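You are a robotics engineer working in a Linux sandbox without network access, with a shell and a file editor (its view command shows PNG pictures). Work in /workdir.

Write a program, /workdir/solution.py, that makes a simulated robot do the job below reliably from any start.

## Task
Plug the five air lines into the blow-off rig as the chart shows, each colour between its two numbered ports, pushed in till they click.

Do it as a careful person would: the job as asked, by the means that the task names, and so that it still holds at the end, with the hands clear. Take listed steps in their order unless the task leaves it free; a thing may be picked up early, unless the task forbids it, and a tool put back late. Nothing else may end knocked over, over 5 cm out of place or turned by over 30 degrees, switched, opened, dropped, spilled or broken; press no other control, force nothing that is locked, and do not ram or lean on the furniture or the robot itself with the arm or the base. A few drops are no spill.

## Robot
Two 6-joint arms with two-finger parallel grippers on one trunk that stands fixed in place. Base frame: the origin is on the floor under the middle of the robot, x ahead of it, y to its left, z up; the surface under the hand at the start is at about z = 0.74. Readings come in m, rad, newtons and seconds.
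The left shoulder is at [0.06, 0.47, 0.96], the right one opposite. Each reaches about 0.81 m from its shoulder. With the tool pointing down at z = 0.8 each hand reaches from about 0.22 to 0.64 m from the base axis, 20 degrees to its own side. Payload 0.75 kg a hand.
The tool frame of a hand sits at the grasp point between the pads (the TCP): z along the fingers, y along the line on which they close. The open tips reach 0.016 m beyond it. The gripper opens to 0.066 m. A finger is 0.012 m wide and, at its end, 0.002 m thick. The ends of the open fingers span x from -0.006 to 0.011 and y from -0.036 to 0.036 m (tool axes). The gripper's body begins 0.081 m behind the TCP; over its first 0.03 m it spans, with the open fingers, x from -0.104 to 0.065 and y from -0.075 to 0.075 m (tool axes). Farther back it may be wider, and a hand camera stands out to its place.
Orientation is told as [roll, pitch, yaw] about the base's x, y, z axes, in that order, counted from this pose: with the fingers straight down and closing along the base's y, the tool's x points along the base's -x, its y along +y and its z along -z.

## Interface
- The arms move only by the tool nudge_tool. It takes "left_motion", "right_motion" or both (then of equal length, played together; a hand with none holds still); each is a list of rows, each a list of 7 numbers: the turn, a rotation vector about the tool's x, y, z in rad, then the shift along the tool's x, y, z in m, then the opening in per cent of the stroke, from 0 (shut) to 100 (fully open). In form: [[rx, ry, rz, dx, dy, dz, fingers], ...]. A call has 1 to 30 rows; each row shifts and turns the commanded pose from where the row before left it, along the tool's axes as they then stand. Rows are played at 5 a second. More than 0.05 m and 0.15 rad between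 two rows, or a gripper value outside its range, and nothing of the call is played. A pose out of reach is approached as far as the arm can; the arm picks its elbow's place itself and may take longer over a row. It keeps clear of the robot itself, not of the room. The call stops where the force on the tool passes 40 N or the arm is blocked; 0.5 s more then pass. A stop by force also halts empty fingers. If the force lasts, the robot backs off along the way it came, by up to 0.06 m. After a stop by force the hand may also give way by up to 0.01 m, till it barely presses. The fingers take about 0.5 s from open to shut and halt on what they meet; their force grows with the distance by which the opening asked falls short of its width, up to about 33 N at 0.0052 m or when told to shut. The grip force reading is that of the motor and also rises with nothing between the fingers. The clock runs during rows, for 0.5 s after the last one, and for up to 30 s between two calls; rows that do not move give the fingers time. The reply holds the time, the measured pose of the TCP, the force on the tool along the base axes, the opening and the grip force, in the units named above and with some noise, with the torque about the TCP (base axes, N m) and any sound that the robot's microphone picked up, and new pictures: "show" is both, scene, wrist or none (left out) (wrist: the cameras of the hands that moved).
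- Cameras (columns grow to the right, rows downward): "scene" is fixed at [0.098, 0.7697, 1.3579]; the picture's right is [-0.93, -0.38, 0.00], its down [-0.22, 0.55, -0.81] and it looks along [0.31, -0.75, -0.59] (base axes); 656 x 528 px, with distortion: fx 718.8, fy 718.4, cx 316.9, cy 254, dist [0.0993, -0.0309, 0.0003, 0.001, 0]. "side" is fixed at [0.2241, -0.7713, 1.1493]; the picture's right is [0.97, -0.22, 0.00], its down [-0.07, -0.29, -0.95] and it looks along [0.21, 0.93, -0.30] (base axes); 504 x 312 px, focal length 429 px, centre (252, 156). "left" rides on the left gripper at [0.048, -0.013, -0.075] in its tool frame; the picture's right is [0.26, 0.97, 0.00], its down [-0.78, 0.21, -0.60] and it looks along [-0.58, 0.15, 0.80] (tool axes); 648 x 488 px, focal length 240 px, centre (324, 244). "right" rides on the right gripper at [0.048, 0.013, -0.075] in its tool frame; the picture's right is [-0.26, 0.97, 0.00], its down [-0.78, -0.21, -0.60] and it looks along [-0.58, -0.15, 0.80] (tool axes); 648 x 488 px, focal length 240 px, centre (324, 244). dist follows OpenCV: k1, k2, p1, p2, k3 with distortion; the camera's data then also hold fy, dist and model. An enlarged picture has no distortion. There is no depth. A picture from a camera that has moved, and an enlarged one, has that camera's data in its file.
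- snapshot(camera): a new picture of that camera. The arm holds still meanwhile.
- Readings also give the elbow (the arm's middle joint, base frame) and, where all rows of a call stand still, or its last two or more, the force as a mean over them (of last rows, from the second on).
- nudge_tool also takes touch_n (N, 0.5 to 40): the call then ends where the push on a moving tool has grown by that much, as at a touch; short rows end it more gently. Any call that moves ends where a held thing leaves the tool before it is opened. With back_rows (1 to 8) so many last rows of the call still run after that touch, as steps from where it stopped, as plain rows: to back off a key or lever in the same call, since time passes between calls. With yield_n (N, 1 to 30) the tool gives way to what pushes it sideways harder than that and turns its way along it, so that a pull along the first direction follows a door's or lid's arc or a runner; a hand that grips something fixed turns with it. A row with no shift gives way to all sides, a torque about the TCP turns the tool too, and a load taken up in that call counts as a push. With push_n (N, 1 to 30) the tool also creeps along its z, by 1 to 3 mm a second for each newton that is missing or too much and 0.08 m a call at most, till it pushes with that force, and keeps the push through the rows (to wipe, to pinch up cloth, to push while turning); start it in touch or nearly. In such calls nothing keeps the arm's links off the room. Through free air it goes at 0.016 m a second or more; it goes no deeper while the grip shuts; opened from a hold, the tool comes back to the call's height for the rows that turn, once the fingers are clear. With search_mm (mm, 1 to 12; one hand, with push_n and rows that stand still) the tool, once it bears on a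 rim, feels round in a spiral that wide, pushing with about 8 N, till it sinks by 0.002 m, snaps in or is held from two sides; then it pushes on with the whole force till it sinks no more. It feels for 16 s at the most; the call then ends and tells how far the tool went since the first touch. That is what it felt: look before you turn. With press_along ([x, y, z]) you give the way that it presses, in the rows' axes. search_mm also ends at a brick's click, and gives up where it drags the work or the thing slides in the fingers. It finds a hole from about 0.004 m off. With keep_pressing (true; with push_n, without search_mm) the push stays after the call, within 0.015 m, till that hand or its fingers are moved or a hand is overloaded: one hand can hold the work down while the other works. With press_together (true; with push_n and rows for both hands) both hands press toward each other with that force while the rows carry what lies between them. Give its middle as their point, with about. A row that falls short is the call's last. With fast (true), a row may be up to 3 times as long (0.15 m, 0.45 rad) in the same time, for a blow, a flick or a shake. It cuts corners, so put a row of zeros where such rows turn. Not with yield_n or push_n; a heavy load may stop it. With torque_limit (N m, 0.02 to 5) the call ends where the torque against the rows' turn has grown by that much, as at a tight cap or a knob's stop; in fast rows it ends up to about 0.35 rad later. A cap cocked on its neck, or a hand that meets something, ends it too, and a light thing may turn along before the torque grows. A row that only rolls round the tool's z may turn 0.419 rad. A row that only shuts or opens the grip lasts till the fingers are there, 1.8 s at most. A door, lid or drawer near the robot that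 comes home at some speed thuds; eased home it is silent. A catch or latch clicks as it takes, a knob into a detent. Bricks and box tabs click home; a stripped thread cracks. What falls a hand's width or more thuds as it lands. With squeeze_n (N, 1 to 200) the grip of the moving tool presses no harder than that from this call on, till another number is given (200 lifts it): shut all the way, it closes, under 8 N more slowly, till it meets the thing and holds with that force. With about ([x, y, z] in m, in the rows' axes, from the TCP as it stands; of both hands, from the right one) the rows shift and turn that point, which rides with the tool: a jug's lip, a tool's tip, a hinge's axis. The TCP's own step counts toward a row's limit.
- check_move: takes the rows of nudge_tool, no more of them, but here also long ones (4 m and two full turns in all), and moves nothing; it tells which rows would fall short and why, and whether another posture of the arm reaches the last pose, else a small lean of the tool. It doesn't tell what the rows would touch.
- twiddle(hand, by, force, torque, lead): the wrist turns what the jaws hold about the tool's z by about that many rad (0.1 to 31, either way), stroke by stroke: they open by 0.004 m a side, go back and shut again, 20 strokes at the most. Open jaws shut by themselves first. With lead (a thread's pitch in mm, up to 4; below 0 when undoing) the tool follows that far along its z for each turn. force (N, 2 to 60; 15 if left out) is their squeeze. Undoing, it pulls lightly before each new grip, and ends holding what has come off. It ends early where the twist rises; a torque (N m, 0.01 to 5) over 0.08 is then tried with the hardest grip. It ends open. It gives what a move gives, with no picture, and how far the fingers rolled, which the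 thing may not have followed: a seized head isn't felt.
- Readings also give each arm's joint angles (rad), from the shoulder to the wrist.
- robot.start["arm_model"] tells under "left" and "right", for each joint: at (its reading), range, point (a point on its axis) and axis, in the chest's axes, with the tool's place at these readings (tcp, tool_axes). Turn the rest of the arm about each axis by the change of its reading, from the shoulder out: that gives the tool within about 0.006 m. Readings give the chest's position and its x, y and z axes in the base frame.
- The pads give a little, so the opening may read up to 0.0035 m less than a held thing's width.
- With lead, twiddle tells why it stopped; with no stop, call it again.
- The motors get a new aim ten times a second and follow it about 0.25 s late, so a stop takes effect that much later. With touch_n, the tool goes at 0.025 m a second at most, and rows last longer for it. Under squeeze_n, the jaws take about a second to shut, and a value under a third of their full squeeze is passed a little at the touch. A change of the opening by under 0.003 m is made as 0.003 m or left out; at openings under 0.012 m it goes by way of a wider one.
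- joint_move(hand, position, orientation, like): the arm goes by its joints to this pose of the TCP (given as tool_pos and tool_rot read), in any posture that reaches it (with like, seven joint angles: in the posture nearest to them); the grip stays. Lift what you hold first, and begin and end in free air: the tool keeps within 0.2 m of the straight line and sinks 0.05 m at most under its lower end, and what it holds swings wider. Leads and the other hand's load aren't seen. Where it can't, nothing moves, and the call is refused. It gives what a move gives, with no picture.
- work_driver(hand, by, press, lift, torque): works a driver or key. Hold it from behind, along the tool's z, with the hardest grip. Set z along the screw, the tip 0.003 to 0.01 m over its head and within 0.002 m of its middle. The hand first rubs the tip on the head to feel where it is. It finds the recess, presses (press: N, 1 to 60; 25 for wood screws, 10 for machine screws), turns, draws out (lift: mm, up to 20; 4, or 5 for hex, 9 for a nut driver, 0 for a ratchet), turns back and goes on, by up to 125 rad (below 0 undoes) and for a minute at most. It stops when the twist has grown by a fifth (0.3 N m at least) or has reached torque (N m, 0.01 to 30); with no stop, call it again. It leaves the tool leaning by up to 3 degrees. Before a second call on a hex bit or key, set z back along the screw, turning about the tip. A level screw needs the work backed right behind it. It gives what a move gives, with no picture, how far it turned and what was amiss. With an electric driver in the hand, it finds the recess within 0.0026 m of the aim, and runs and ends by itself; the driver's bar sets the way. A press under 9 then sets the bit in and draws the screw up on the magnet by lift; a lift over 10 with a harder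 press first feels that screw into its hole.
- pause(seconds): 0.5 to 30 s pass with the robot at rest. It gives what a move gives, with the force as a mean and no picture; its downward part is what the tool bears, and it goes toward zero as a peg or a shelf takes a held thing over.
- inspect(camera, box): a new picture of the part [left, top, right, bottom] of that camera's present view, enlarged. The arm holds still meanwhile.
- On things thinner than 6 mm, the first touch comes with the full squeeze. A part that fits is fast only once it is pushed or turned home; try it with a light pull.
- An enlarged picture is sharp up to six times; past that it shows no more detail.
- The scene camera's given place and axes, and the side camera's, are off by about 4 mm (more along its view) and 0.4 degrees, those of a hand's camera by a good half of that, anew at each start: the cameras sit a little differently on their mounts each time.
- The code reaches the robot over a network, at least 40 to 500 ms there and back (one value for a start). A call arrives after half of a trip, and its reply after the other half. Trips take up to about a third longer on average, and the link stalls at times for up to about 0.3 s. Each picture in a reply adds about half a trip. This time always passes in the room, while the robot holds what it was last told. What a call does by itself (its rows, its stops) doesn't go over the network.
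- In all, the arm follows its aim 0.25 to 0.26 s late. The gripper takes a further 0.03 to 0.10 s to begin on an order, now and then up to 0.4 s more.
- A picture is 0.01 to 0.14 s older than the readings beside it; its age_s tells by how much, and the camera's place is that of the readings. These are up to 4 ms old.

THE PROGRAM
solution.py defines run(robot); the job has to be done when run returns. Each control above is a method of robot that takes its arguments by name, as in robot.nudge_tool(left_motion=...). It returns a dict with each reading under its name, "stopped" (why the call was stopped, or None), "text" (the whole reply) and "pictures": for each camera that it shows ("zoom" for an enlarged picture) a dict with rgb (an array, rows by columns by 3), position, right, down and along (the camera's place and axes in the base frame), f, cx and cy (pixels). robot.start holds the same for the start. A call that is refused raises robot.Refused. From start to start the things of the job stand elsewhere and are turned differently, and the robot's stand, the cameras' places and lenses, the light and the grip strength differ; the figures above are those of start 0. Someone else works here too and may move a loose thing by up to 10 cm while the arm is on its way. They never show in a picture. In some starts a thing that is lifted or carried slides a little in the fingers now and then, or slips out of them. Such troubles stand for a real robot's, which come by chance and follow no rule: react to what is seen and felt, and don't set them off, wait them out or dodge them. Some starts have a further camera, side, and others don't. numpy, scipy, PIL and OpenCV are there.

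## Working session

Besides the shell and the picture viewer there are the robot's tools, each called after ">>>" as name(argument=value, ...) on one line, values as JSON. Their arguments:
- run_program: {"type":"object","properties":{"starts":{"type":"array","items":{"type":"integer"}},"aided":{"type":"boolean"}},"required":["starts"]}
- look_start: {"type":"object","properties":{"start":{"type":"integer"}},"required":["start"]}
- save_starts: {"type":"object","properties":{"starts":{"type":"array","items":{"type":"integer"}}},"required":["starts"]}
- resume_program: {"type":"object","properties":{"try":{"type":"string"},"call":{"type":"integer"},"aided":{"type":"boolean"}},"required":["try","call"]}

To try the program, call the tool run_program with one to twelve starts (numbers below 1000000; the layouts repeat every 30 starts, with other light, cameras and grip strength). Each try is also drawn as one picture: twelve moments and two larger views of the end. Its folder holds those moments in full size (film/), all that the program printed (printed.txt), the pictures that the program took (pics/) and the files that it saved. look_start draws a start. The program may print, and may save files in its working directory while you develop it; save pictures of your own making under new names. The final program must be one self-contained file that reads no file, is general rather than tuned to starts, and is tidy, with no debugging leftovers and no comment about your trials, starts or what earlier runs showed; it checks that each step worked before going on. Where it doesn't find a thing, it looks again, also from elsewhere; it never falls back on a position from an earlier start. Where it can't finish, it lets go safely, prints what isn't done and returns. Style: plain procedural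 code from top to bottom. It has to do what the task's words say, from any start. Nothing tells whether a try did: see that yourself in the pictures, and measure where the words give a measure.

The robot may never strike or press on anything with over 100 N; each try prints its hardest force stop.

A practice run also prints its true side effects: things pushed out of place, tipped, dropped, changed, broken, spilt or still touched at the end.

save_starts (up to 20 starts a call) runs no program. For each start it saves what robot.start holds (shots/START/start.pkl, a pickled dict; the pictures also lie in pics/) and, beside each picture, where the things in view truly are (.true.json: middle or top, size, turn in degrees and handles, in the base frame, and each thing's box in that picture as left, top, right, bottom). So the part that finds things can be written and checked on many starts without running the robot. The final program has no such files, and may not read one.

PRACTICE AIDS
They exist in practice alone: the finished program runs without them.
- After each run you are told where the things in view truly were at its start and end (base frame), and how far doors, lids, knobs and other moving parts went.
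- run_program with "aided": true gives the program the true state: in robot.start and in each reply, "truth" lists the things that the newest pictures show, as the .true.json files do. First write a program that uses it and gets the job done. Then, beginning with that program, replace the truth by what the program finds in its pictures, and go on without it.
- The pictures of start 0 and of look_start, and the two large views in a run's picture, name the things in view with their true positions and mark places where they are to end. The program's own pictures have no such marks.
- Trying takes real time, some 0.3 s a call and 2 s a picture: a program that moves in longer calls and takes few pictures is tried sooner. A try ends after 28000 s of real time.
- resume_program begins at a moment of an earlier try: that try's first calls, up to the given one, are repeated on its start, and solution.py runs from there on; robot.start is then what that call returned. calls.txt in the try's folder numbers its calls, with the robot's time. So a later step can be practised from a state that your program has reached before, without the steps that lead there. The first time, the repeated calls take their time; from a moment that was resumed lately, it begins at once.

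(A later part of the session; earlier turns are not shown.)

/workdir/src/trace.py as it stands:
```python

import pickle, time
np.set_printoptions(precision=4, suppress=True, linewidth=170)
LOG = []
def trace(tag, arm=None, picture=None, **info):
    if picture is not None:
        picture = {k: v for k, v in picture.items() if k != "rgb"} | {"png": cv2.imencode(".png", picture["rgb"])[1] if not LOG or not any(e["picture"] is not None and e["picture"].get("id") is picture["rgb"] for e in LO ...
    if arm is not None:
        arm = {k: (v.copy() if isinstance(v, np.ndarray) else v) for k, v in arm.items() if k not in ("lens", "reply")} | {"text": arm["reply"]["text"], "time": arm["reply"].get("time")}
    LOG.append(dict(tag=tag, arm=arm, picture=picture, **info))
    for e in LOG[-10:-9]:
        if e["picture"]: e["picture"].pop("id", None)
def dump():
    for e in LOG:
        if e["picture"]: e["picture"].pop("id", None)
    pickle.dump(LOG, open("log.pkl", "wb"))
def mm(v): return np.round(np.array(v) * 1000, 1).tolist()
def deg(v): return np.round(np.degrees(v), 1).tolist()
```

```bash
cd /workdir; ls; ls src runs; wc -l src/* exp1.py; cat build.sh; cat src/a_geom.py src/b_arm.py
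```

```text
base.py
build.sh
cal.pkl
exp1.py
fixed.pkl
lib.py
mont.py
par.pkl
pics
plug.py
rig.py
runs
shots
solution.py
src
start0
t1.py
t10.py
t11.py
t12.py
t13.py
t14.py
t2.py
t3.py
t4.py
t5.py
t6.py
t7.py
t8.py
t9.py
v
views.pkl
runs:
003_start0
004_start0
004_start1
004_start2
004_start3
005_start0
006_start1
007_start1
008_start0

src:
a_geom.py
b_arm.py
c_fit.py
d_rig.py
e_plug.py
trace.py
   80 src/a_geom.py
  187 src/b_arm.py
   94 src/c_fit.py
  118 src/d_rig.py
   69 src/e_plug.py
   18 src/trace.py
   90 exp1.py
  656 total
#!/bin/bash
# build.sh tail-file : development build with tracing
cd /workdir; cat src/[a-p]_*.py "$@" src/trace.py > solution.py; python3 -c "import solution"
"""Plug the five air lines into the blow-off rig.

All places are in the rig's frame: the origin is on the line through the ports, x runs into the
ports, y to the left and z up. The arms' readings are off by millimetres and degrees, so each
hand camera keeps measuring where it truly is against the rig's face.
"""
import cv2
import numpy as np
from scipy.spatial.transform import Rotation

# The chart: which two ports each colour joins.
CHART = {"green": (2, 6), "blue": (1, 3), "yellow": (5, 9), "red": (4, 8), "black": (7, 10)}

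# The rig's face (m).
PORT_Y = dict(enumerate((0.2743, 0.2339, 0.1732, 0.1329, 0.0926,
                         0.0321, -0.0082, -0.0708, -0.1292, -0.2743), 1))
NAME_PLATES = ((1, 2, 0.0368), (3, 5, 0.0566), (6, 7, 0.0364), (8, 9, 0.0474), (10, 10, 0.0183))
BENCH = -0.0395
BENCH_IN_BASE = 0.74

# A plug, along its axis from the joint between the coloured and the brass hexagon (m).
PLUG_TIP, PLUG_FRONT, PLUG_BACK, PLUG_BOOT = 0.0258, 0.0116, -0.0155, -0.0225
PLUG_CORNER, PLUG_FLAT, NIPPLE = 0.00808, 0.007, 0.0029

# The hand: the rear corner of a fingertip in the tool's frame, and the stroke (m).
FINGER_HEEL = np.array([0.008, 0.0, 0.016])
STROKE = 0.066
JOINTS = [0, 1, 3, 4, 5, 6]
# How far a joint's aim leads it while it turns up or down (rad).
LEAD_UP = np.array([0.003, 0.007, 0.009, 0.004, 0.001, 0.004])
LEAD_DOWN = np.array([-0.003, -0.026, -0.005, -0.004, -0.005, -0.004])
FINGERS_DOWN = np.diag([-1.0, 1.0, -1.0])
X, Y, Z = np.eye(3)


class Trouble(Exception):
    """A step did not work."""


# ---------------------------------------------------------------- poses

def pose(position=(0, 0, 0), turn=np.eye(3)):
    matrix = np.eye(4)
    matrix[:3, :3], matrix[:3, 3] = turn, position
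    return matrix


def euler(axes, angles):
    return Rotation.from_euler(axes, angles, degrees=True).as_matrix()


def inverse(a):
    return pose(-a[:3, :3].T @ a[:3, 3], a[:3, :3].T)


def placed(a, points):
    return np.asarray(points) @ a[:3, :3].T + a[:3, 3]


def shifted(a, shift):
    return pose(a[:3, 3] + shift, a[:3, :3])


def moved(a, change):
    """The pose after a shift and a turn about its own origin, both along the outer axes."""
    return pose(a[:3, 3] + change[:3], cv2.Rodrigues(np.array(change[3:], float))[0] @ a[:3, :3])


def change_to(a, b):
    return np.r_[b[:3, 3] - a[:3, 3], Rotation.from_matrix(b[:3, :3] @ a[:3, :3].T).as_rotvec()]


def hand_pose(position, tilt, yaw=0.0, roll=0.0):
    """Fingers leaning forward by tilt, rolled about the forward line, then turned (degrees)."""
    return pose(position, euler("yxz", [-tilt, roll, yaw]) @ FINGERS_DOWN)


def unit(vectors):
    return vectors / (np.linalg.norm(vectors, axis=-1, keepdims=True) + 1e-12)


# ---------------------------------------------------------------- the arms

def read_pose(reply, hand):
    turn = Rotation.from_euler("xyz", reply[hand + "_tool_rot"]).as_matrix()
    return pose(reply[hand + "_tool_pos"], turn @ FINGERS_DOWN)


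def camera_pose(picture):
    axes = np.array([picture["right"], picture["down"], picture["along"]]).T
    return pose(picture["position"], Rotation.from_matrix(axes).as_matrix())


def new_arm(start, hand):
    """All that is kept about one arm. Its errors are a shift of its base, five terms for each
    joint (see joint_terms) and the camera's seat."""
    model, chest = start["arm_model"][hand], np.array(start["chest position"])
    spread = np.r_[[0.008] * 3, 0.02, 0.015, 0.015, 0.035, 0.03, 0.035, [0.012] * 6,
                   [0.003] * 12, [0.001, 0.001, 0.001, 0.003, 0.003, 0.003],
                   [0.002] * 3, [0.005] * 3]
    at = np.array(model["at"])[JOINTS]
    return {"hand": hand, "side": 1 if hand == "left" else -1, "at": at,
            "range": np.array(model["range"])[JOINTS],
            "points": np.array(model["point"])[JOINTS] + chest,
            "axes": unit(np.array(model["axis"])[JOINTS]),
            "tool": pose(model["tcp"] + chest,
                         Rotation.from_matrix(np.array(model["tool_axes"]).T).as_matrix()),
            "seat": inverse(read_pose(start, hand)) @ camera_pose(start["pictures"][hand]),
            "errors": np.zeros(len(spread)), "doubt": np.diag(spread ** 2), "play": spread[27:33],
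            "base": np.eye(4), "joints": at, "aim": at, "measured_at": at,
            "lens": start["pictures"][hand], "grip": 100.0, "reply": start}


def forward(arm, joints):
    """The tool's pose in the base frame, and how it changes with each joint."""
    turns = Rotation.from_rotvec(arm["axes"] * (joints - arm["at"])[:, None]).as_matrix()
    link, points, axes = np.eye(4), [], []
    for turn, point, axis in zip(turns, arm["points"], arm["axes"]):
        points.append(placed(link, point))
        axes.append(link[:3, :3] @ axis)
        link = link @ pose(point - turn @ point, turn)
    tool = link @ arm["tool"]
    return tool, np.r_[np.cross(axes, tool[:3, 3] - np.array(points)).T, np.array(axes).T]


def backward(arm, tool, joints):
    """The joints near the given ones that put the tool at a pose in the base frame, or None."""
    for _ in range(40):
        now, rates = forward(arm, joints)
        miss = change_to(now, tool)
        if np.abs(miss).max() < 2e-6:
            return joints
        step = np.linalg.solve(rates.T @ rates + 1e-6 * np.eye(6), rates.T @ miss)
        joints = np.clip(joints + step * min(1, 0.3 / np.abs(step).max()), *arm["range"].T)
    return None


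def joint_terms(arm, joints):
    """Each joint's error is an offset, a slope, a ripple and the play in its gears."""
    angle = joints - arm["at"]
    return np.hstack([np.diag(term) for term in
                      (np.ones(6), angle, np.sin(3 * angle), np.cos(3 * angle), np.ones(6))])


def true_tool(arm, joints=None):
    joints = arm["joints"] if joints is None else joints
    tool = forward(arm, joints + joint_terms(arm, joints) @ arm["errors"][3:33])[0]
    return shifted(arm["base"] @ tool, arm["errors"][:3])


def true_seat(arm):
    return moved(arm["seat"], arm["errors"][33:])


def joints_for(arm, tool, near=None):
    """The readings at which the tool truly has this pose, or None if it is out of reach."""
    near = arm["joints"] if near is None else near
    target = inverse(arm["base"]) @ shifted(tool, -arm["errors"][:3])
    true = backward(arm, target, near)
    if true is None:
        return None
    joints = true - joint_terms(arm, true) @ arm["errors"][3:33]
    return true - joint_terms(arm, joints) @ arm["errors"][3:33]


def expected_camera(arm):
    """Where the hand camera should be, and how that depends on the arm's errors."""
    joints = arm["joints"]
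    kept = np.exp(-np.abs(joints - arm["measured_at"]) / 0.2)
    fading = np.r_[np.ones(27), kept, np.ones(6)]
    arm["errors"] = arm["errors"] * fading
    arm["doubt"] = arm["doubt"] * np.outer(fading, fading)
    arm["doubt"][27:33, 27:33] += np.diag((1 - kept ** 2) * arm["play"] ** 2)
    arm["measured_at"] = joints
    tool = true_tool(arm)
    camera = tool @ true_seat(arm)
    rates = np.kron(np.eye(2), arm["base"][:3, :3]) @ forward(arm, joints)[1]
    rates[:3] += np.cross(rates[3:].T, camera[:3, 3] - tool[:3, 3]).T
    return camera, np.hstack([np.eye(6)[:, :3], rates @ joint_terms(arm, joints),
                              np.kron(np.eye(2), tool[:3, :3])])


def learn(arm, rates, expected_doubt, change, doubt):
    """A Kalman step on the arm's errors, after a fit has changed a pose and narrowed its doubt."""
    gain = arm["doubt"] @ rates.T @ np.linalg.inv(expected_doubt)
    arm["errors"] = arm["errors"] + gain @ change
    arm["doubt"] = arm["doubt"] - gain @ (expected_doubt - doubt) @ gain.T


def take_readings(arm, reply, loaded=False):
    hand = arm["hand"]
    read = np.array(reply[hand + "_joint angles"])[JOINTS]
    fine = backward(arm, read_pose(reply, hand), read)
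    arm["joints"] = read if fine is None or np.abs(fine - read).max() > 0.01 else fine
    arm["reply"] = reply
    if not loaded:
        arm["aim"] = np.clip(arm["aim"], arm["joints"] + LEAD_DOWN - 0.005,
                             arm["joints"] + LEAD_UP + 0.005)


def send(robot, arm, aims, grip=None, rest=1, loaded=False, **options):
    """Play aims (poses in the base frame), one row each. Tells whether all were played."""
    arm["grip"] = arm["grip"] if grip is None else float(np.clip(grip, 0, 100))
    last, rows = forward(arm, arm["aim"])[0], []
    for aim in aims:
        step = inverse(last) @ aim
        turn = Rotation.from_matrix(step[:3, :3]).as_rotvec()
        rows.append([*np.round(turn, 5).tolist(), *step[:3, 3].tolist(), arm["grip"]])
        last = aim
        joints = backward(arm, aim, arm["aim"])
        arm["aim"] = arm["aim"] if joints is None else joints
    rows += [[0, 0, 0, 0, 0, 0, arm["grip"]]] * rest
    for first in range(0, len(rows), 30):
        reply = robot.nudge_tool(**{arm["hand"] + "_motion": rows[first:first + 30]}, **options)
        if reply["stopped"]:
            break
    take_readings(arm, reply, loaded and not reply["stopped"])
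    return not reply["stopped"]


def line_between(a, b, stride):
    change = change_to(a, b)
    count = max(np.linalg.norm(change[:3]) / stride, np.linalg.norm(change[3:]) / 0.1, 1)
    return [moved(a, change * part) for part in np.linspace(0, 1, int(np.ceil(count)) + 1)[1:]]


def travel(robot, arm, tools, grip=None, stride=0.025, onward=None):
    """Go through true poses in straight lines. The last aim leads the joints for the way that the
    hand goes next (onward) or else the way that it came."""
    joints, way = arm["joints"], [forward(arm, arm["aim"])[0]]
    for index, tool in enumerate(tools):
        before, joints = joints, joints_for(arm, tool, joints)
        if joints is None:
            raise Trouble("out of reach")
        aim = joints
        if index == len(tools) - 1:
            end, rates = forward(arm, joints)
            heading = change_to(forward(arm, before)[0], end)
            if onward is not None:
                heading = np.r_[arm["base"][:3, :3].T @ onward * 0.02, 0, 0, 0]
            share = np.clip(0.5 + np.linalg.solve(rates, heading) / 0.02, 0, 1)
            aim = joints + LEAD_DOWN + (LEAD_UP - LEAD_DOWN) * share
        way += line_between(way[-1], forward(arm, aim)[0], stride)
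    return send(robot, arm, way[1:], grip)


def slide(robot, arm, shift, stride=0.01, **options):
    """Shift the aim without turning it."""
    aim = forward(arm, arm["aim"])[0]
    end = shifted(aim, arm["base"][:3, :3].T @ shift)
    return send(robot, arm, line_between(aim, end, stride), **options)


def glide(robot, arm, point, goal, steps):
    """Bring a point of the tool to a goal in steps, each making up for what the last one missed."""
    start = placed(true_tool(arm), point)
    for part in np.linspace(0, 1, steps + 1)[1:]:
        target = start + (goal - start) * part
        if not slide(robot, arm, target - placed(true_tool(arm), point)):
            return False
    return True


def set_grip(robot, arm, grip):
    send(robot, arm, [], grip, rest=3)
    return arm["reply"][arm["hand"] + "_grip_width"]
```

```bash
cd /workdir; cat src/c_fit.py src/d_rig.py
```

```text
# ---------------------------------------------------------------- fitting edges to pictures

def project(picture, points):
    """Pixels of points given in the camera's frame."""
    flat = points[..., :2] / np.maximum(points[..., 2:], 1e-3)
    if "dist" in picture:
        radius = np.minimum((flat ** 2).sum(-1, keepdims=True), 1)
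        flat = flat * (1 + picture["dist"][0] * radius + picture["dist"][1] * radius ** 2)
    return flat * [picture["f"], picture.get("fy", picture["f"])] + [picture["cx"], picture["cy"]]


def sample(image, pixels):
    """The image's values at the pixels; nan outside of it."""
    grid = pixels.reshape(-1, pixels.shape[-2], 2).astype(np.float32)
    parts = [cv2.remap(image, grid[first:first + 30000], None, cv2.INTER_LINEAR,
                       borderMode=cv2.BORDER_CONSTANT, borderValue=(np.nan,) * 4)
             for first in range(0, len(grid), 30000)]
    return np.concatenate(parts).reshape(*pixels.shape[:-1], -1)


def channels(picture, blur=0.8):
    """Brightness, red less green, green less blue, and a mark on large dark parts (the hands)."""
    rgb = cv2.GaussianBlur(picture["rgb"].astype(np.float32), (0, 0), blur)
    size = int(picture["f"] / 240 * 4) * 2 + 1
    dark = (cv2.GaussianBlur(rgb.max(2), (0, 0), 1.5) < 58).astype(np.uint8)
    dark = cv2.morphologyEx(dark, cv2.MORPH_OPEN, np.ones((size + 4, size + 4), np.uint8))
    dark = cv2.dilate(dark, np.ones((size, size), np.uint8))
    return np.dstack([rgb.mean(2), rgb[..., 0] - rgb[..., 1], rgb[..., 1] - rgb[..., 2],
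                      dark.astype(np.float32)])


def find_edges(image, pixels, normals, rises, reach):
    """How far along its normal each edge lies, and how plainly it shows (0 to 1). rises weighs
    the channels that grow along the normal; without it, any change of colour counts."""
    steps = np.arange(-reach - 1.5, reach + 1.6, 0.5)
    values = sample(image, pixels[:, None] + normals[:, None] * steps[:, None])
    inside = np.isfinite(values).all((1, 2))
    values = np.nan_to_num(values)
    slopes, steps = values[:, 4:, :3] - values[:, :-4, :3], steps[2:-2]
    if rises is None:
        slopes = np.linalg.norm(slopes, axis=2)
    else:
        slopes = np.maximum((slopes * rises[:, None]).sum(2), 0) * (values[:, 2:-2, 3] < 0.5)
    peaks = (slopes[:, 1:-1] >= slopes[:, 2:]) & (slopes[:, 1:-1] >= slopes[:, :-2])
    merit = np.sqrt(slopes[:, 1:-1]) * peaks * np.exp(-(steps[1:-1] / reach) ** 2)
    best, each = merit.argmax(1) + 1, np.arange(len(pixels))
    before, top, after = (slopes[each, best + side] for side in (-1, 0, 1))
    fine = 0.25 * np.clip((after - before) / np.maximum(2 * top - before - after, 1e-3), -2, 2)
    plain = np.clip((top - 3.5) / 14, 0, 1) * peaks[each, best - 1] * inside
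    return steps[best] + fine, plain, inside & (values[:, len(steps) // 2 + 2, 3] < 0.5)


def fit_pose(picture, image, edges, seen, first, expected, doubt, reaches):
    """Refine a pose till a model's edges lie on the picture's.

    edges(pose) gives the model's points, a direction across or along each edge, and the rises;
    seen(pose, points) puts them in the camera's frame. Gives the pose, the doubt that is left and
    how well each edge point agrees (0 to 1, nan where it is out of sight)."""
    now, prior = first, np.linalg.inv(doubt)
    for reach in reaches:
        points, along, across, rises = edges(now)
        pixels = project(picture, seen(now, points))
        normals = unit(project(picture, seen(now, points + along * 1e-4)) - pixels) @ [[0, -1], [1, 0]]
        if rises is not None:
            inward = project(picture, seen(now, points + across * 1e-4)) - pixels
            normals *= np.sign((inward * normals).sum(1))[:, None]
        offsets, plain, clear = find_edges(image, pixels, normals, rises, reach)
        found, scale = pixels + normals * offsets[:, None], max(0.35 * reach, 0.6)
        rates = np.stack([((project(picture, seen(moved(now, step), points)) - pixels)
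                           * normals).sum(1) / 1e-5 for step in np.eye(6) * 1e-5], 1)
        for _ in range(3):
            miss = ((found - project(picture, seen(now, points))) * normals).sum(1)
            weights = plain / (1 + (miss / scale) ** 2) ** 2 / scale ** 2
            sureness = rates.T @ (rates * weights[:, None]) + prior
            pull = rates.T @ (weights * miss) + prior @ change_to(now, expected)
            now = moved(now, np.linalg.solve(sureness, pull))
    agreement = plain * np.exp(-0.5 * (miss / scale) ** 2)
    if rises is not None:
        agreement = np.where(clear, agreement, np.nan)
    return now, np.linalg.inv(sureness), agreement


def from_camera(camera, points):
    return placed(inverse(camera), points)


def spaced(a, b, count):
    return list(np.linspace(a, b, 2 * count + 1)[1::2])


def spread_of(*sizes):
    return np.diag(np.square(sizes))


# ---------------------------------------------------------------- the rig

def rig_edges():
    """Points on the edges of the rig's face: place, direction along the edge, direction across it
    and what rises that way."""
    brighter, warmer, rows = (1, 0, 0), (0, 1, 1), []

    def frame(middle, half, top, bottom, wide, high):
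        corners = [np.array([0, middle + y, z]) for y, z in
                   ((half, top), (-half, top), (-half, bottom), (half, bottom))]
        for index, (inward, count) in enumerate(((-Z, wide), (Y, high), (Z, wide), (-Y, high))):
            for point in spaced(corners[index], corners[(index + 1) % 4], count):
                rows.append((point, np.cross(inward, X), inward, brighter))

    for y in PORT_Y.values():
        for count, radius, sense in ((16, 0.00808, -1), (8, 0.00433, 1)):
            for angle in (np.arange(count) + 0.5) * 2 * np.pi / count:
                out = np.array([0, np.cos(angle), np.sin(angle)])
                rows.append(([0.0004, y, 0] + out * radius, np.cross(out, X), out * sense, warmer))
        frame(y, 0.01124, 0.0333, 0.0148, 4, 4)
    for first, last, half in NAME_PLATES:
        frame((PORT_Y[first] + PORT_Y[last]) / 2, half, -0.0179, -0.0286, int(half / 0.0036), 2)
    for point in spaced([0.0017, 0.29, BENCH], [0.0017, -0.29, BENCH], 60):
        rows.append((point, Y, -Z, warmer))
    return [np.array(column, float) for column in zip(*rows)]


RIG_EDGES = rig_edges()


def contrast(picture, image, pairs, rises):
    """For each trial, how many pairs of points (camera frame) straddle an edge as they should."""
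    values = sample(image, project(picture, pairs).reshape(len(pairs), -1, 2))
    values = values.reshape(len(pairs), -1, 2, 4)
    rise = ((values[:, :, 0, :3] - values[:, :, 1, :3]) * rises).sum(2)
    return np.nansum(np.clip(rise / 30, -1, 1) * (values[..., 3].sum(2) < 0.1), 1)


def straddling(step):
    points, _, across, rises = (column[::step] for column in RIG_EDGES)
    return np.stack([points + across * 0.002, points - across * 0.002], 1), rises


def search_rig(pictures):
    """The rig's pose in the base frame, roughly, from pictures of the fixed cameras."""
    pairs, rises = straddling(3)
    for middle, half in ((PORT_Y[4], 0.06), ((PORT_Y[6] + PORT_Y[7]) / 2, 0.04)):
        for side in (1, -1):
            for x in np.linspace(0.01, 0.055, 6):
                edge = np.array([x, middle + side * half, 0.038])
                pairs = np.r_[pairs, [[edge + side * 0.012 * Y, edge - side * 0.012 * Y]]]
                rises = np.r_[rises, [[0, 1, 1]]]
    images = [channels(picture, 1.2) for picture in pictures]
    grid = np.mgrid[0.44:0.68:0.004, -0.2:0.2:0.004, 0:1].reshape(3, -1).T
    grid[:, 2] = BENCH_IN_BASE - BENCH
    trials = []
    for yaw in np.arange(-7.5, 7.6, 1.5):
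        points = (pairs @ euler("z", yaw).T)[None] + grid[:, None, None]
        scores = sum(contrast(picture, image, from_camera(camera_pose(picture), points), rises)
                     for picture, image in zip(pictures, images))
        trials.append((scores.max(), yaw, scores.argmax()))
    score, yaw, index = max(trials)
    return pose(grid[index], euler("z", yaw)), score


def search_turn(picture, camera):
    """The turn of a hand camera, within some degrees, that best puts the rig where it is seen."""
    pairs, rises = straddling(2)
    pairs = from_camera(camera, pairs)
    turns = np.radians(np.mgrid[-7:7.1:0.6, -7:7.1:0.6, -6:6.1:1.5].reshape(3, -1).T)
    turns = Rotation.from_rotvec(turns).as_matrix()
    scores = contrast(picture, channels(picture, 1.5), pairs[None] @ turns[:, None], rises)
    return camera @ pose(turn=turns[scores.argmax()])


def locate_camera(arm, picture, search=False):
    """The camera's true pose from the rig in its picture, which also teaches the arm's errors.
    Also tells whether the rig was seen."""
    expected, rates = expected_camera(arm)
    doubt = rates @ arm["doubt"] @ rates.T + spread_of(*[0.0004] * 3, *[0.0012] * 3)
    zoom = picture["f"] / 240
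    reaches = np.array([8, 6, 4, 3, 2, 2] if search else [5, 3.5, 2.5, 2]) * zoom ** 0.6
    first = search_turn(picture, expected) if search else expected
    camera, left, agreement = fit_pose(picture, channels(picture), lambda _: RIG_EDGES, from_camera,
                                       first, expected, doubt, reaches)
    count, change = np.nansum(agreement), change_to(expected, camera)
    share, surprise = count / max(np.isfinite(agreement).sum(), 1), change @ np.linalg.solve(doubt, change)
    trace("rig", arm, picture, camera=camera, count=count, share=share, surprise=surprise, change=change)
    if count < (80 if search else 25) or share < 0.3 or surprise > 60:
        return expected, False
    learn(arm, rates, doubt, change, left + spread_of(*[0.0001] * 3, *[0.0005] * 3))
    return camera, True


def locate_fingers(arm, picture):
    """Learn how the camera sits on the hand from the outline of the open fingertips."""
    rows = []
    for side, corners in ((-arm["side"], ((5.0, 43.8), (8.0, 34.8), (-2.7, 33.4), (-12.0, 36.8))),
                          (arm["side"], ((5.4, 43.9), (7.7, 34.1), (-1.4, 33.2), (-9.7, 38.8)))):
        corners = np.array([(x, side * y, 16) for x, y in corners]) / 1000
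        for a, b in zip(corners, corners[1:]):
            for point in spaced(a, b, 8)[1:-1]:
                out = unit(np.cross(b - a, Z))
                rows.append((point, b - a, out * np.sign(out @ (point - corners.mean(0))), (1, 0, 0)))
    outline = [np.array(column, float) for column in zip(*rows)]
    image = channels(picture)
    image[..., 0], image[..., 3] = 60 * np.log(image[..., 0] + 10), 0
    expected, rates = true_seat(arm), np.eye(39)[33:]
    doubt = rates @ arm["doubt"] @ rates.T + spread_of(*[0.0004] * 3, *[0.001] * 3)
    seat, left, agreement = fit_pose(picture, image, lambda _: outline, from_camera,
                                     expected, expected, doubt, (12, 9, 6, 4, 3, 2))
    trace("fingers", arm, picture, change=change_to(expected, seat), share=np.nanmean(agreement))
    if np.nanmean(agreement) < 0.5:
        return False
    learn(arm, rates, doubt, change_to(expected, seat), left)
    return True
```

```bash
cd /workdir; cat src/e_plug.py src/trace.py exp1.py
```

```text
# ---------------------------------------------------------------- one plug

def behind_hexagon(points, eye):
    """Which points of a plug its own body hides from the eye (all in the plug's frame)."""
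    angles = np.radians(np.arange(30, 360, 60))
    faces = np.r_[np.c_[0 * angles, np.cos(angles), np.sin(angles)], [X, -X]]
    limits = np.r_[[PLUG_FLAT] * 6, PLUG_FRONT, -PLUG_BACK] - 0.0002
    rates = (eye - points) @ faces.T
    parts = (limits - points @ faces.T) / np.where(np.abs(rates) < 1e-9, 1e-9, rates)
    return np.where(rates < 0, parts, 0).max(1) < np.where(rates > 0, parts, 1).min(1)


def plug_edges(eye):
    """Points on the edges of a plug that show from the eye, and the direction of each edge."""
    points, along = [], []

    def edge(a, b, count):
        points.extend(np.linspace(0.85 * a + 0.15 * b, 0.15 * a + 0.85 * b, count))
        along.extend([unit(b - a)] * count)

    def corner(x, index):
        angle = index * np.pi / 3
        return np.array([x, PLUG_CORNER * np.cos(angle), PLUG_CORNER * np.sin(angle)])

    facing = [unit(corner(0, k) + corner(0, k + 1)) @ eye > 0.011 for k in range(6)]
    for k in range(6):
        if facing[k] or facing[k - 1]:
            edge(corner(0, k), corner(PLUG_FRONT, k), 5)
            edge(corner(0, k), corner(PLUG_BACK, k), 6)
        if facing[k]:
            edge(corner(0, k), corner(0, k + 1), 4)
            edge(corner(PLUG_FRONT, k), corner(PLUG_FRONT, k + 1), 4)
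        if facing[k] != (eye[0] < PLUG_BOOT):
            edge(corner(PLUG_BACK, k), corner(PLUG_BACK, k + 1), 4)
    up = unit(eye * [0, 1, 1])
    side = np.cross(X, up)
    for sense in (side, -side):
        edge(X * PLUG_FRONT + sense * NIPPLE, X * (PLUG_TIP - 0.003) + sense * NIPPLE, 9)
        edge(X * PLUG_BACK + sense * 0.0041, X * PLUG_BOOT + sense * 0.0031, 3)
    for angle in np.linspace(-0.9, 0.9, 5):
        points.append(X * PLUG_TIP + (up * np.cos(angle) + side * np.sin(angle)) * 0.002)
        along.append(side * np.cos(angle) - up * np.sin(angle))
    points, along = np.array(points), np.array(along)
    shown = ~behind_hexagon(points, eye)
    return points[shown], along[shown], None, None


def fit_plug(picture, image, camera, first, expected, doubt, reaches):
    """Refine a plug's pose; reaches are in mm. Gives the pose and how well it agrees (0 to 1)."""
    scale = picture["f"] / np.linalg.norm(first[:3, 3] - camera[:3, 3]) / 1000
    plug, _, agreement = fit_pose(
        picture, image, lambda now: plug_edges(from_camera(now, camera[:3, 3])),
        lambda now, points: placed(inverse(camera) @ now, points),
        first, expected, doubt, np.maximum(np.array(reaches) * scale, 1.5))
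    return plug, agreement.mean()


def close_look(robot, arm, camera, points, least=150):
    """An enlarged picture from the hand camera of the part that holds these points."""
    lens = arm["lens"]
    pixels = project(lens, from_camera(camera, points))
    height, width = lens["rgb"].shape[:2]
    low, high = pixels.min(0), pixels.max(0)
    size = np.array([width, height]) * min(max(*((high - low) / [width, height]), least / width), 1)
    corner = np.clip((low + high - size) / 2, 0, [width, height] - size)
    box = np.round(np.r_[corner, corner + size]).astype(int).tolist()
    return robot.inspect(camera=arm["hand"], box=box)["pictures"]["zoom"]


import pickle, time
np.set_printoptions(precision=4, suppress=True, linewidth=170)
LOG = []
def trace(tag, arm=None, picture=None, **info):
    if picture is not None:
        picture = {k: v for k, v in picture.items() if k != "rgb"} | {"png": cv2.imencode(".png", picture["rgb"])[1] if not LOG or not any(e["picture"] is not None and e["picture"].get("id") is picture["rgb"] for e in LOG[-8:]) else None, "id": picture["rgb"]}
    if arm is not None:
        arm = {k: (v.copy() if isinstance(v, np.ndarray) else v) for k, v in arm.items() if k not in ("lens", "reply")} | {"text": arm["reply"]["text"], "time": arm["reply"].get("time")}
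    LOG.append(dict(tag=tag, arm=arm, picture=picture, **info))
    for e in LOG[-10:-9]:
        if e["picture"]: e["picture"].pop("id", None)
def dump():
    for e in LOG:
        if e["picture"]: e["picture"].pop("id", None)
    pickle.dump(LOG, open("log.pkl", "wb"))
def mm(v): return np.round(np.array(v) * 1000, 1).tolist()
def deg(v): return np.round(np.degrees(v), 1).tolist()

def park(robot, arm, grip=None):
    up = true_tool(arm); up[2, 3] = max(up[2, 3], 0.09)
    travel(robot, arm, [up, hand_pose([-0.22, 0, 0.19], 15) + pose([0, arm["base"][1, 3] + arm["side"] * 0.33, 0], np.zeros((3, 3))) * [[1], [1], [1], [0]]], grip, 0.04)

def snap(robot, arm):
    return robot.snapshot(camera=arm["hand"])["pictures"][arm["hand"]]

def calibrate(robot, arm):
    s, y0 = arm["side"], arm["base"][1, 3]
    for i, (x, y, z, tilt, yaw, roll) in enumerate(((-0.12, 0.10, 0.05, 33, 0, -8), (-0.08, 0.03, 0.04, 25, -10, -15), (-0.12, 0.16, 0.06, 15, 20, 0), (-0.08, 0.24, 0.04, 22, -15, 0))):
        travel(robot, arm, [hand_pose([x, y0 + s * y, z], tilt, s * yaw, s * roll)], 100, 0.04)
        picture = snap(robot, arm)
        if i == 0: locate_fingers(arm, picture)
        locate_camera(arm, picture, search=i < 2)
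        e = LOG[-1]; print(arm["hand"], int(e["count"]), round(e["share"], 2), int(e["surprise"]), mm(e["change"][:3]), deg(e["change"][3:]))

def grasp_pose(plug, tilt):
    yaw = np.degrees(np.arctan2(plug[1, 0], plug[0, 0]))
    tool = hand_pose([0, 0, 0], tilt, yaw)
    heel = plug[:3, 3] + euler("z", yaw) @ [-0.0065, 0, -PLUG_FLAT + 0.0003]
    return shifted(tool, heel - placed(tool, FINGER_HEEL))

def look_held(robot, arm, held, extra=(), first=False):
    camera = true_tool(arm) @ true_seat(arm); plug = true_tool(arm) @ held
    box = placed(plug, [[x, y, z] for x in (-0.028, 0.03) for y in (-0.012, 0.012) for z in (-0.01, 0.01)])
    picture = close_look(robot, arm, camera, np.r_[box, np.reshape(extra, (-1, 3))])
    camera, ok = locate_camera(arm, picture); e = LOG[-1]
    seat = true_seat(arm)
    new, score = fit_plug(picture, channels(picture), seat, held, held, spread_of(0.003, 0.001, 0.003, 0.02, 0.1, 0.2), (2.5, 2, 1.5, 1, 0.7, 0.5, 0.4))
    trace("held", arm, picture, camera=seat, plug=new, score=score)
    plug = camera @ inverse(seat) @ new
    print(" held", round(score, 2), mm(change_to(held, new)[:3]), deg(change_to(held, new)[3:]), "rig", ok, int(e["count"]), round(e["share"], 2), mm(e["change"][:3]), "tip", mm(placed(plug, X * PLUG_TIP)), "dir", deg(plug[1:3, 0]))
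    return new

def job(robot):
    start = robot.start
    arms = [new_arm(start, h) for h in ("left", "right")]
    rig, score = search_rig([start["pictures"][c] for c in ("scene", "side")])
    print(rig[:3, 3], score)
    for arm in arms: arm["base"] = inverse(rig)
    for arm in arms: park(robot, arm)
    arm = arms[0]; calibrate(robot, arm)
    plugs = [t for t in start["truth"] if t["name"] == "blue air plug"]
    for t, port in zip(sorted(plugs, key=lambda t: -t["centre"][1]), (1, 3)):
        plug = inverse(rig) @ pose(t["centre"], euler("z", t["yaw"] - 90)); plug[2, 3] = BENCH + PLUG_FLAT
        tilt = 20
        hover = shifted(grasp_pose(plug, tilt), [0, 0, 0.035])
        travel(robot, arm, [shifted(hover, [0, 0, 0.03]), hover], 45)
        picture = snap(robot, arm); camera, ok = locate_camera(arm, picture); image = channels(picture)
        fits = [fit_plug(picture, image, camera, shifted(plug, [dx, dy, 0]), plug, spread_of(0.01, 0.01, 0.001, 0.02, 0.02, 0.1), (2.5, 2, 1.5, 1, 0.7)) for dx in (-0.005, 0, 0.005) for dy in (-0.008, -0.004, 0, 0.004, 0.008)]
        new, score = max(fits, key=lambda f: f[1]); trace("lying", arm, picture, camera=camera, plug=new, score=score)
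        print("lying", ok, round(score, 2), mm(change_to(plug, new)[:3]), deg(change_to(plug, new)[3:])); plug = new
        grasp = grasp_pose(plug, tilt)
        travel(robot, arm, [shifted(grasp, [0, 0, 0.016])])
        glide(robot, arm, FINGER_HEEL, placed(grasp, FINGER_HEEL), 3)
        print("at grasp", mm(change_to(grasp, true_tool(arm))[:3]), deg(change_to(grasp, true_tool(arm))[3:]), arm["reply"]["left_wrist_force"])
        width = set_grip(robot, arm, 0); print("width", width, arm["reply"]["left_grip_force"])
        held = inverse(true_tool(arm)) @ plug; held[1, 3] = 0
        held = look_held(robot, arm, held)
        up = shifted(true_tool(arm), [0, 0, 0.055]); travel(robot, arm, [up])
        held = look_held(robot, arm, held)
        def tool_for(gap, dz=0):
            axis = held[:3, 0]; lean = np.degrees(np.arctan2(axis[2], -axis[0]))
            tool = hand_pose([0, 0, 0], lean, 0, 0)
            return shifted(tool, np.array([-gap, PORT_Y[port], dz]) - placed(tool @ held, X * PLUG_TIP))
        travel(robot, arm, [tool_for(0.04, 0.015), tool_for(0.02)], onward=X)
        tip = lambda: placed(held, X * PLUG_TIP)
        extra = [[0, PORT_Y[port] + y, z] for y in (-0.03, 0.03) for z in (-0.04, 0.035)]
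        held = look_held(robot, arm, held, extra)
        glide(robot, arm, tip(), np.array([-0.009, PORT_Y[port], 0]), 2)
        held = look_held(robot, arm, held, extra)
        glide(robot, arm, tip(), np.array([-0.003, PORT_Y[port], 0]), 1)
        held = look_held(robot, arm, held, extra)
        for i in range(14):
            ok = slide(robot, arm, X * 0.003, loaded=True, rest=2); r = arm["reply"]
            sound = [l for l in r["text"].split("\n") if not l.startswith(("left_", "right_", "chest", "time", "left joints"))]
            print(i, mm(placed(true_tool(arm), tip()) - [0, PORT_Y[port], 0]), deg((true_tool(arm) @ held)[1:3, 0]), r["left_mean force"], r["left_moment"], mm(arm["aim"] - arm["joints"]), r["stopped"], sound)
            if i in (3, 7): look_held(robot, arm, held, extra)
            if sound or not ok: break
        look_held(robot, arm, held, extra)
        slide(robot, arm, -X * 0.005, loaded=True)
        set_grip(robot, arm, 40)
        travel(robot, arm, [shifted(true_tool(arm), [-0.01, 0, 0.04])])
        trace("after", arm, snap(robot, arm))
    park(robot, arm)

def run(robot):
    try: job(robot)
    finally: dump()
```

```bash
cd /workdir; ls runs/008_start0 runs/008_start0/pics runs/008_start0/film; cat runs/008_start0/printed.txt | cut -c1-330
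```

```text
runs/008_start0:
calls.txt
film
film.png
log.pkl
pics
printed.txt
solution.py

runs/008_start0/film:
00_0s.png
01_12s.png
02_23s.png
03_28s.png
04_35s.png
05_46s.png
06_52s.png
07_66s.png
08_71s.png
09_77s.png
10_89s.png
11_91s.png

runs/008_start0/pics:
000_left.json
000_left.png
000_right.json
000_right.png
000_scene.json
000_scene.png
000_side.json
000_side.png
006_left.json
006_left.png
008_left.json
008_left.png
011_left.json
011_left.png
013_left.json
013_left.png
015_left.json
015_left.png
023_zoom.json
023_zoom.png
025_zoom.json
025_zoom.png
028_zoom.json
028_zoom.png
031_zoom.json
031_zoom.png
033_zoom.json
033_zoom.png
039_zoom.json
039_zoom.png
045_zoom.json
045_zoom.png
046_zoom.json
046_zoom.png
051_left.json
051_left.png
054_left.json
054_left.png
061_zoom.json
061_zoom.png
063_zoom.json
063_zoom.png
066_zoom.json
066_zoom.png
069_zoom.json
069_zoom.png
071_zoom.json
071_zoom.png
074_zoom.json
074_zoom.png
079_left.json
079_left.png
[0.544  0.056  0.7795] 115.55129386782647
left 237 0.9 0 [-3.3, -4.4, -1.1] [-1.3, -0.5, -1.2]
left 189 0.82 1 [0.3, -1.3, -0.1] [-0.1, 0.1, -0.1]
left 249 0.8 1 [-1.2, 0.6, 0.3] [0.1, 0.2, 0.1]
left 142 0.84 0 [0.9, 1.2, -0.1] [0.1, -0.0, 0.1]
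lying True 0.66 [-1.0, -0.2, 0.0] [0.3, 0.4, -0.5]
at grasp [-0.3, 0.4, -0.5] [0.4, 0.5, -0.3] [-8.2, 6.2, 5.3]
width 0.0149 32.9
 held 0.69 [-2.1, 0.0, 1.7] [-0.3, -1.8, 0.3] rig False 0 0.0 [0.0, 0.0, 0.0] tip [-73.2, 138.8, -32.7] dir [-14.5, 1.4]
 held 0.69 [-0.1, 0.1, 0.2] [-0.2, -0.1, 0.0] rig False 21 0.6 [0.1, -0.2, 0.2] tip [-74.2, 139.1, 22.1] dir [-14.5, 1.5]
 held 0.65 [-0.0, -0.0, 0.1] [-0.2, 0.2, 0.0] rig True 28 0.44 [-0.3, 0.7, 0.3] tip [-22.5, 274.7, 0.3] dir [0.0, -0.4]
 held 0.65 [0.0, -0.0, -0.0] [0.2, -0.1, 0.1] rig True 25 0.36 [-0.4, 0.1, 0.3] tip [-8.4, 275.3, -0.7] dir [-0.1, -0.0]
 held 0.62 [-0.1, 0.0, 0.0] [0.1, -0.5, 0.0] rig True 28 0.4 [-0.5, -0.2, 0.1] tip [-3.1, 273.9, -0.1] dir [0.2, 0.4]
0 [0.6, -0.3, 0.2] [0.2, 0.4] [-13.05, 3.71, 2.33] [-0.11, -0.3, -0.09] [-1.5, 5.2, -1.1, -7.7, 3.3, 2.2] None []
1 [2.5, 0.1, 0.4] [0.2, 0.3] [-14.41, 4.01, 3.03] [-0.12, -0.34, -0.05] [-1.4, 7.9, -4.6, -9.4, 2.2, 3.7] None []
2 [3.9, 0.1, 0.4] [0.2, 0.1] [-17.54, 4.64, 4.29] [-0.1, -0.34, -0.06] [-3.1, 10.2, -7.4, -8.6, -1.9, 1.2] None []
3 [7.2, 0.0, 0.2] [0.3, 0.0] [-18.58, 5.46, 5.33] [-0.12, -0.33, -0.05] [-3.0, 8.8, -5.1, -9.2, -3.9, 0.9] None []
 held 0.6 [-0.3, 0.1, 0.4] [-0.0, -1.5, 0.1] rig True 28 0.37 [-0.0, -0.0, 0.3] tip [7.6, 274.3, 0.9] dir [0.2, 1.5]
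4 [8.6, -0.2, -1.1] [0.4, -0.3] [-22.19, 5.85, 6.9] [-0.1, -0.4, -0.05] [-5.3, 7.7, -8.0, -6.6, -5.0, -4.7] None []
5 [9.0, -0.2, -1.9] [0.4, -0.8] [-27.4, 6.72, 8.9] [-0.11, -0.36, 0.0] [-6.3, 9.2, -10.1, -12.8, -13.7, -0.6] None []
6 [9.4, -0.3, -2.6] [0.5, -1.2] [-32.13, 7.99, 10.6] [-0.11, -0.35, -0.03] [-8.2, 11.1, -14.6, -13.3, -18.8, -3.3] None []
7 [9.6, -0.2, -3.8] [0.6, -1.8] [-36.16, 8.36, 12.57] [-0.03, -0.14, -0.03] [-8.0, 12.0, -10.0, -9.0, -10.0, -2.9] stopped in row 3 (left hand): the force on the tool passed its limit at 40 N (the readings are from after the stop); the commanded pose is now the measured one ['stops so far: 1, the hardest at 40 N', 'stopped in ro
 held 0.51 [1.7, 0.0, -1.7] [1.3, -0.5, -2.5] rig False 24 0.36 [-0.1, 0.1, 0.3] tip [7.5, 275.0, -2.4] dir [2.5, -1.3]
 held 0.51 [1.9, -0.1, -2.0] [1.4, -0.0, -2.4] rig False 24 0.37 [-0.2, 0.1, 0.2] tip [7.2, 274.8, -2.3] dir [2.4, -1.7]
lying True 0.19 [-0.8, -4.0, -0.2] [-0.4, 0.2, -4.8]
at grasp [-0.1, 0.4, -0.7] [0.8, 0.7, -0.4] [-10.1, 7.3, 5.3]
width 0.0146 32.9
 held 0.31 [3.5, 0.1, -1.6] [0.9, 4.2, -1.0] rig False 0 0.0 [0.0, 0.0, 0.0] tip [-92.0, 88.2, -34.2] dir [-17.8, -4.2]
 held 0.31 [-0.2, -0.0, 0.2] [0.3, 0.1, -0.2] rig False 5 0.5 [-0.0, -0.2, -0.0] tip [-93.5, 87.8, 17.3] dir [-17.8, -4.5]
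 held 0.32 [-0.0, -0.0, 0.4] [0.4, -1.5, -0.0] rig True 45 0.64 [0.0, -0.2, -0.2] tip [-23.2, 172.4, -0.1] dir [0.9, 1.3]
 held 0.31 [-0.7, 0.1, 1.0] [0.2, -0.4, -0.1] rig True 39 0.59 [-0.1, -0.2, -0.0] tip [-10.0, 172.3, -2.5] dir [0.6, 1.8]
 held 0.29 [0.6, -0.0, -0.6] [0.4, -0.8, -0.3] rig True 39 0.55 [-0.0, 0.1, -0.1] tip [-7.5, 173.9, -3.1] dir [0.8, 1.9]
0 [-6.1, 0.6, -3.1] [1.1, 1.7] [-22.4, 9.98, 3.98] [-0.23, -0.26, -0.07] [-10.0, 8.0, -12.1, -0.7, -2.5, -9.8] None ['stops so far: 1, the hardest at 40 N']
 held 0.3 [0.4, -0.1, -0.5] [0.1, -0.1, -0.0] rig True 44 0.52 [-0.1, 0.0, 0.1] tip [-6.7, 173.7, -2.7] dir [1.1, 1.8]
```

```bash
cd /workdir; cat > flip.py <<'E'
import sys,cv2,numpy as np
out=sys.argv[1]; cols=int(sys.argv[2]); ims=[]
for p in sys.argv[3:]:
    im=cv2.imread(p)
    if 'left' in p.split('/')[-1] or 'right' in p.split('/')[-1] or 'zoom' in p.split('/')[-1]: im=im[::-1,::-1].copy()
    im=cv2.resize(im,(648,488)); cv2.putText(im,p.split('/')[-1],(5,20),0,0.6,(0,255,255),2); ims.append(im)
while len(ims)%cols: ims.append(ims[0]*0)
cv2.imwrite(out,np.vstack([np.hstack(ims[i:i+cols]) for i in range(0,len(ims),cols)]))
E
P=runs/008_start0/pics; python3 flip.py v/a.png 3 $P/023_zoom.png $P/033_zoom.png $P/039_zoom.png $P/045_zoom.png $P/051_left.png $P/054_left.png
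```

```text
(no output)
```

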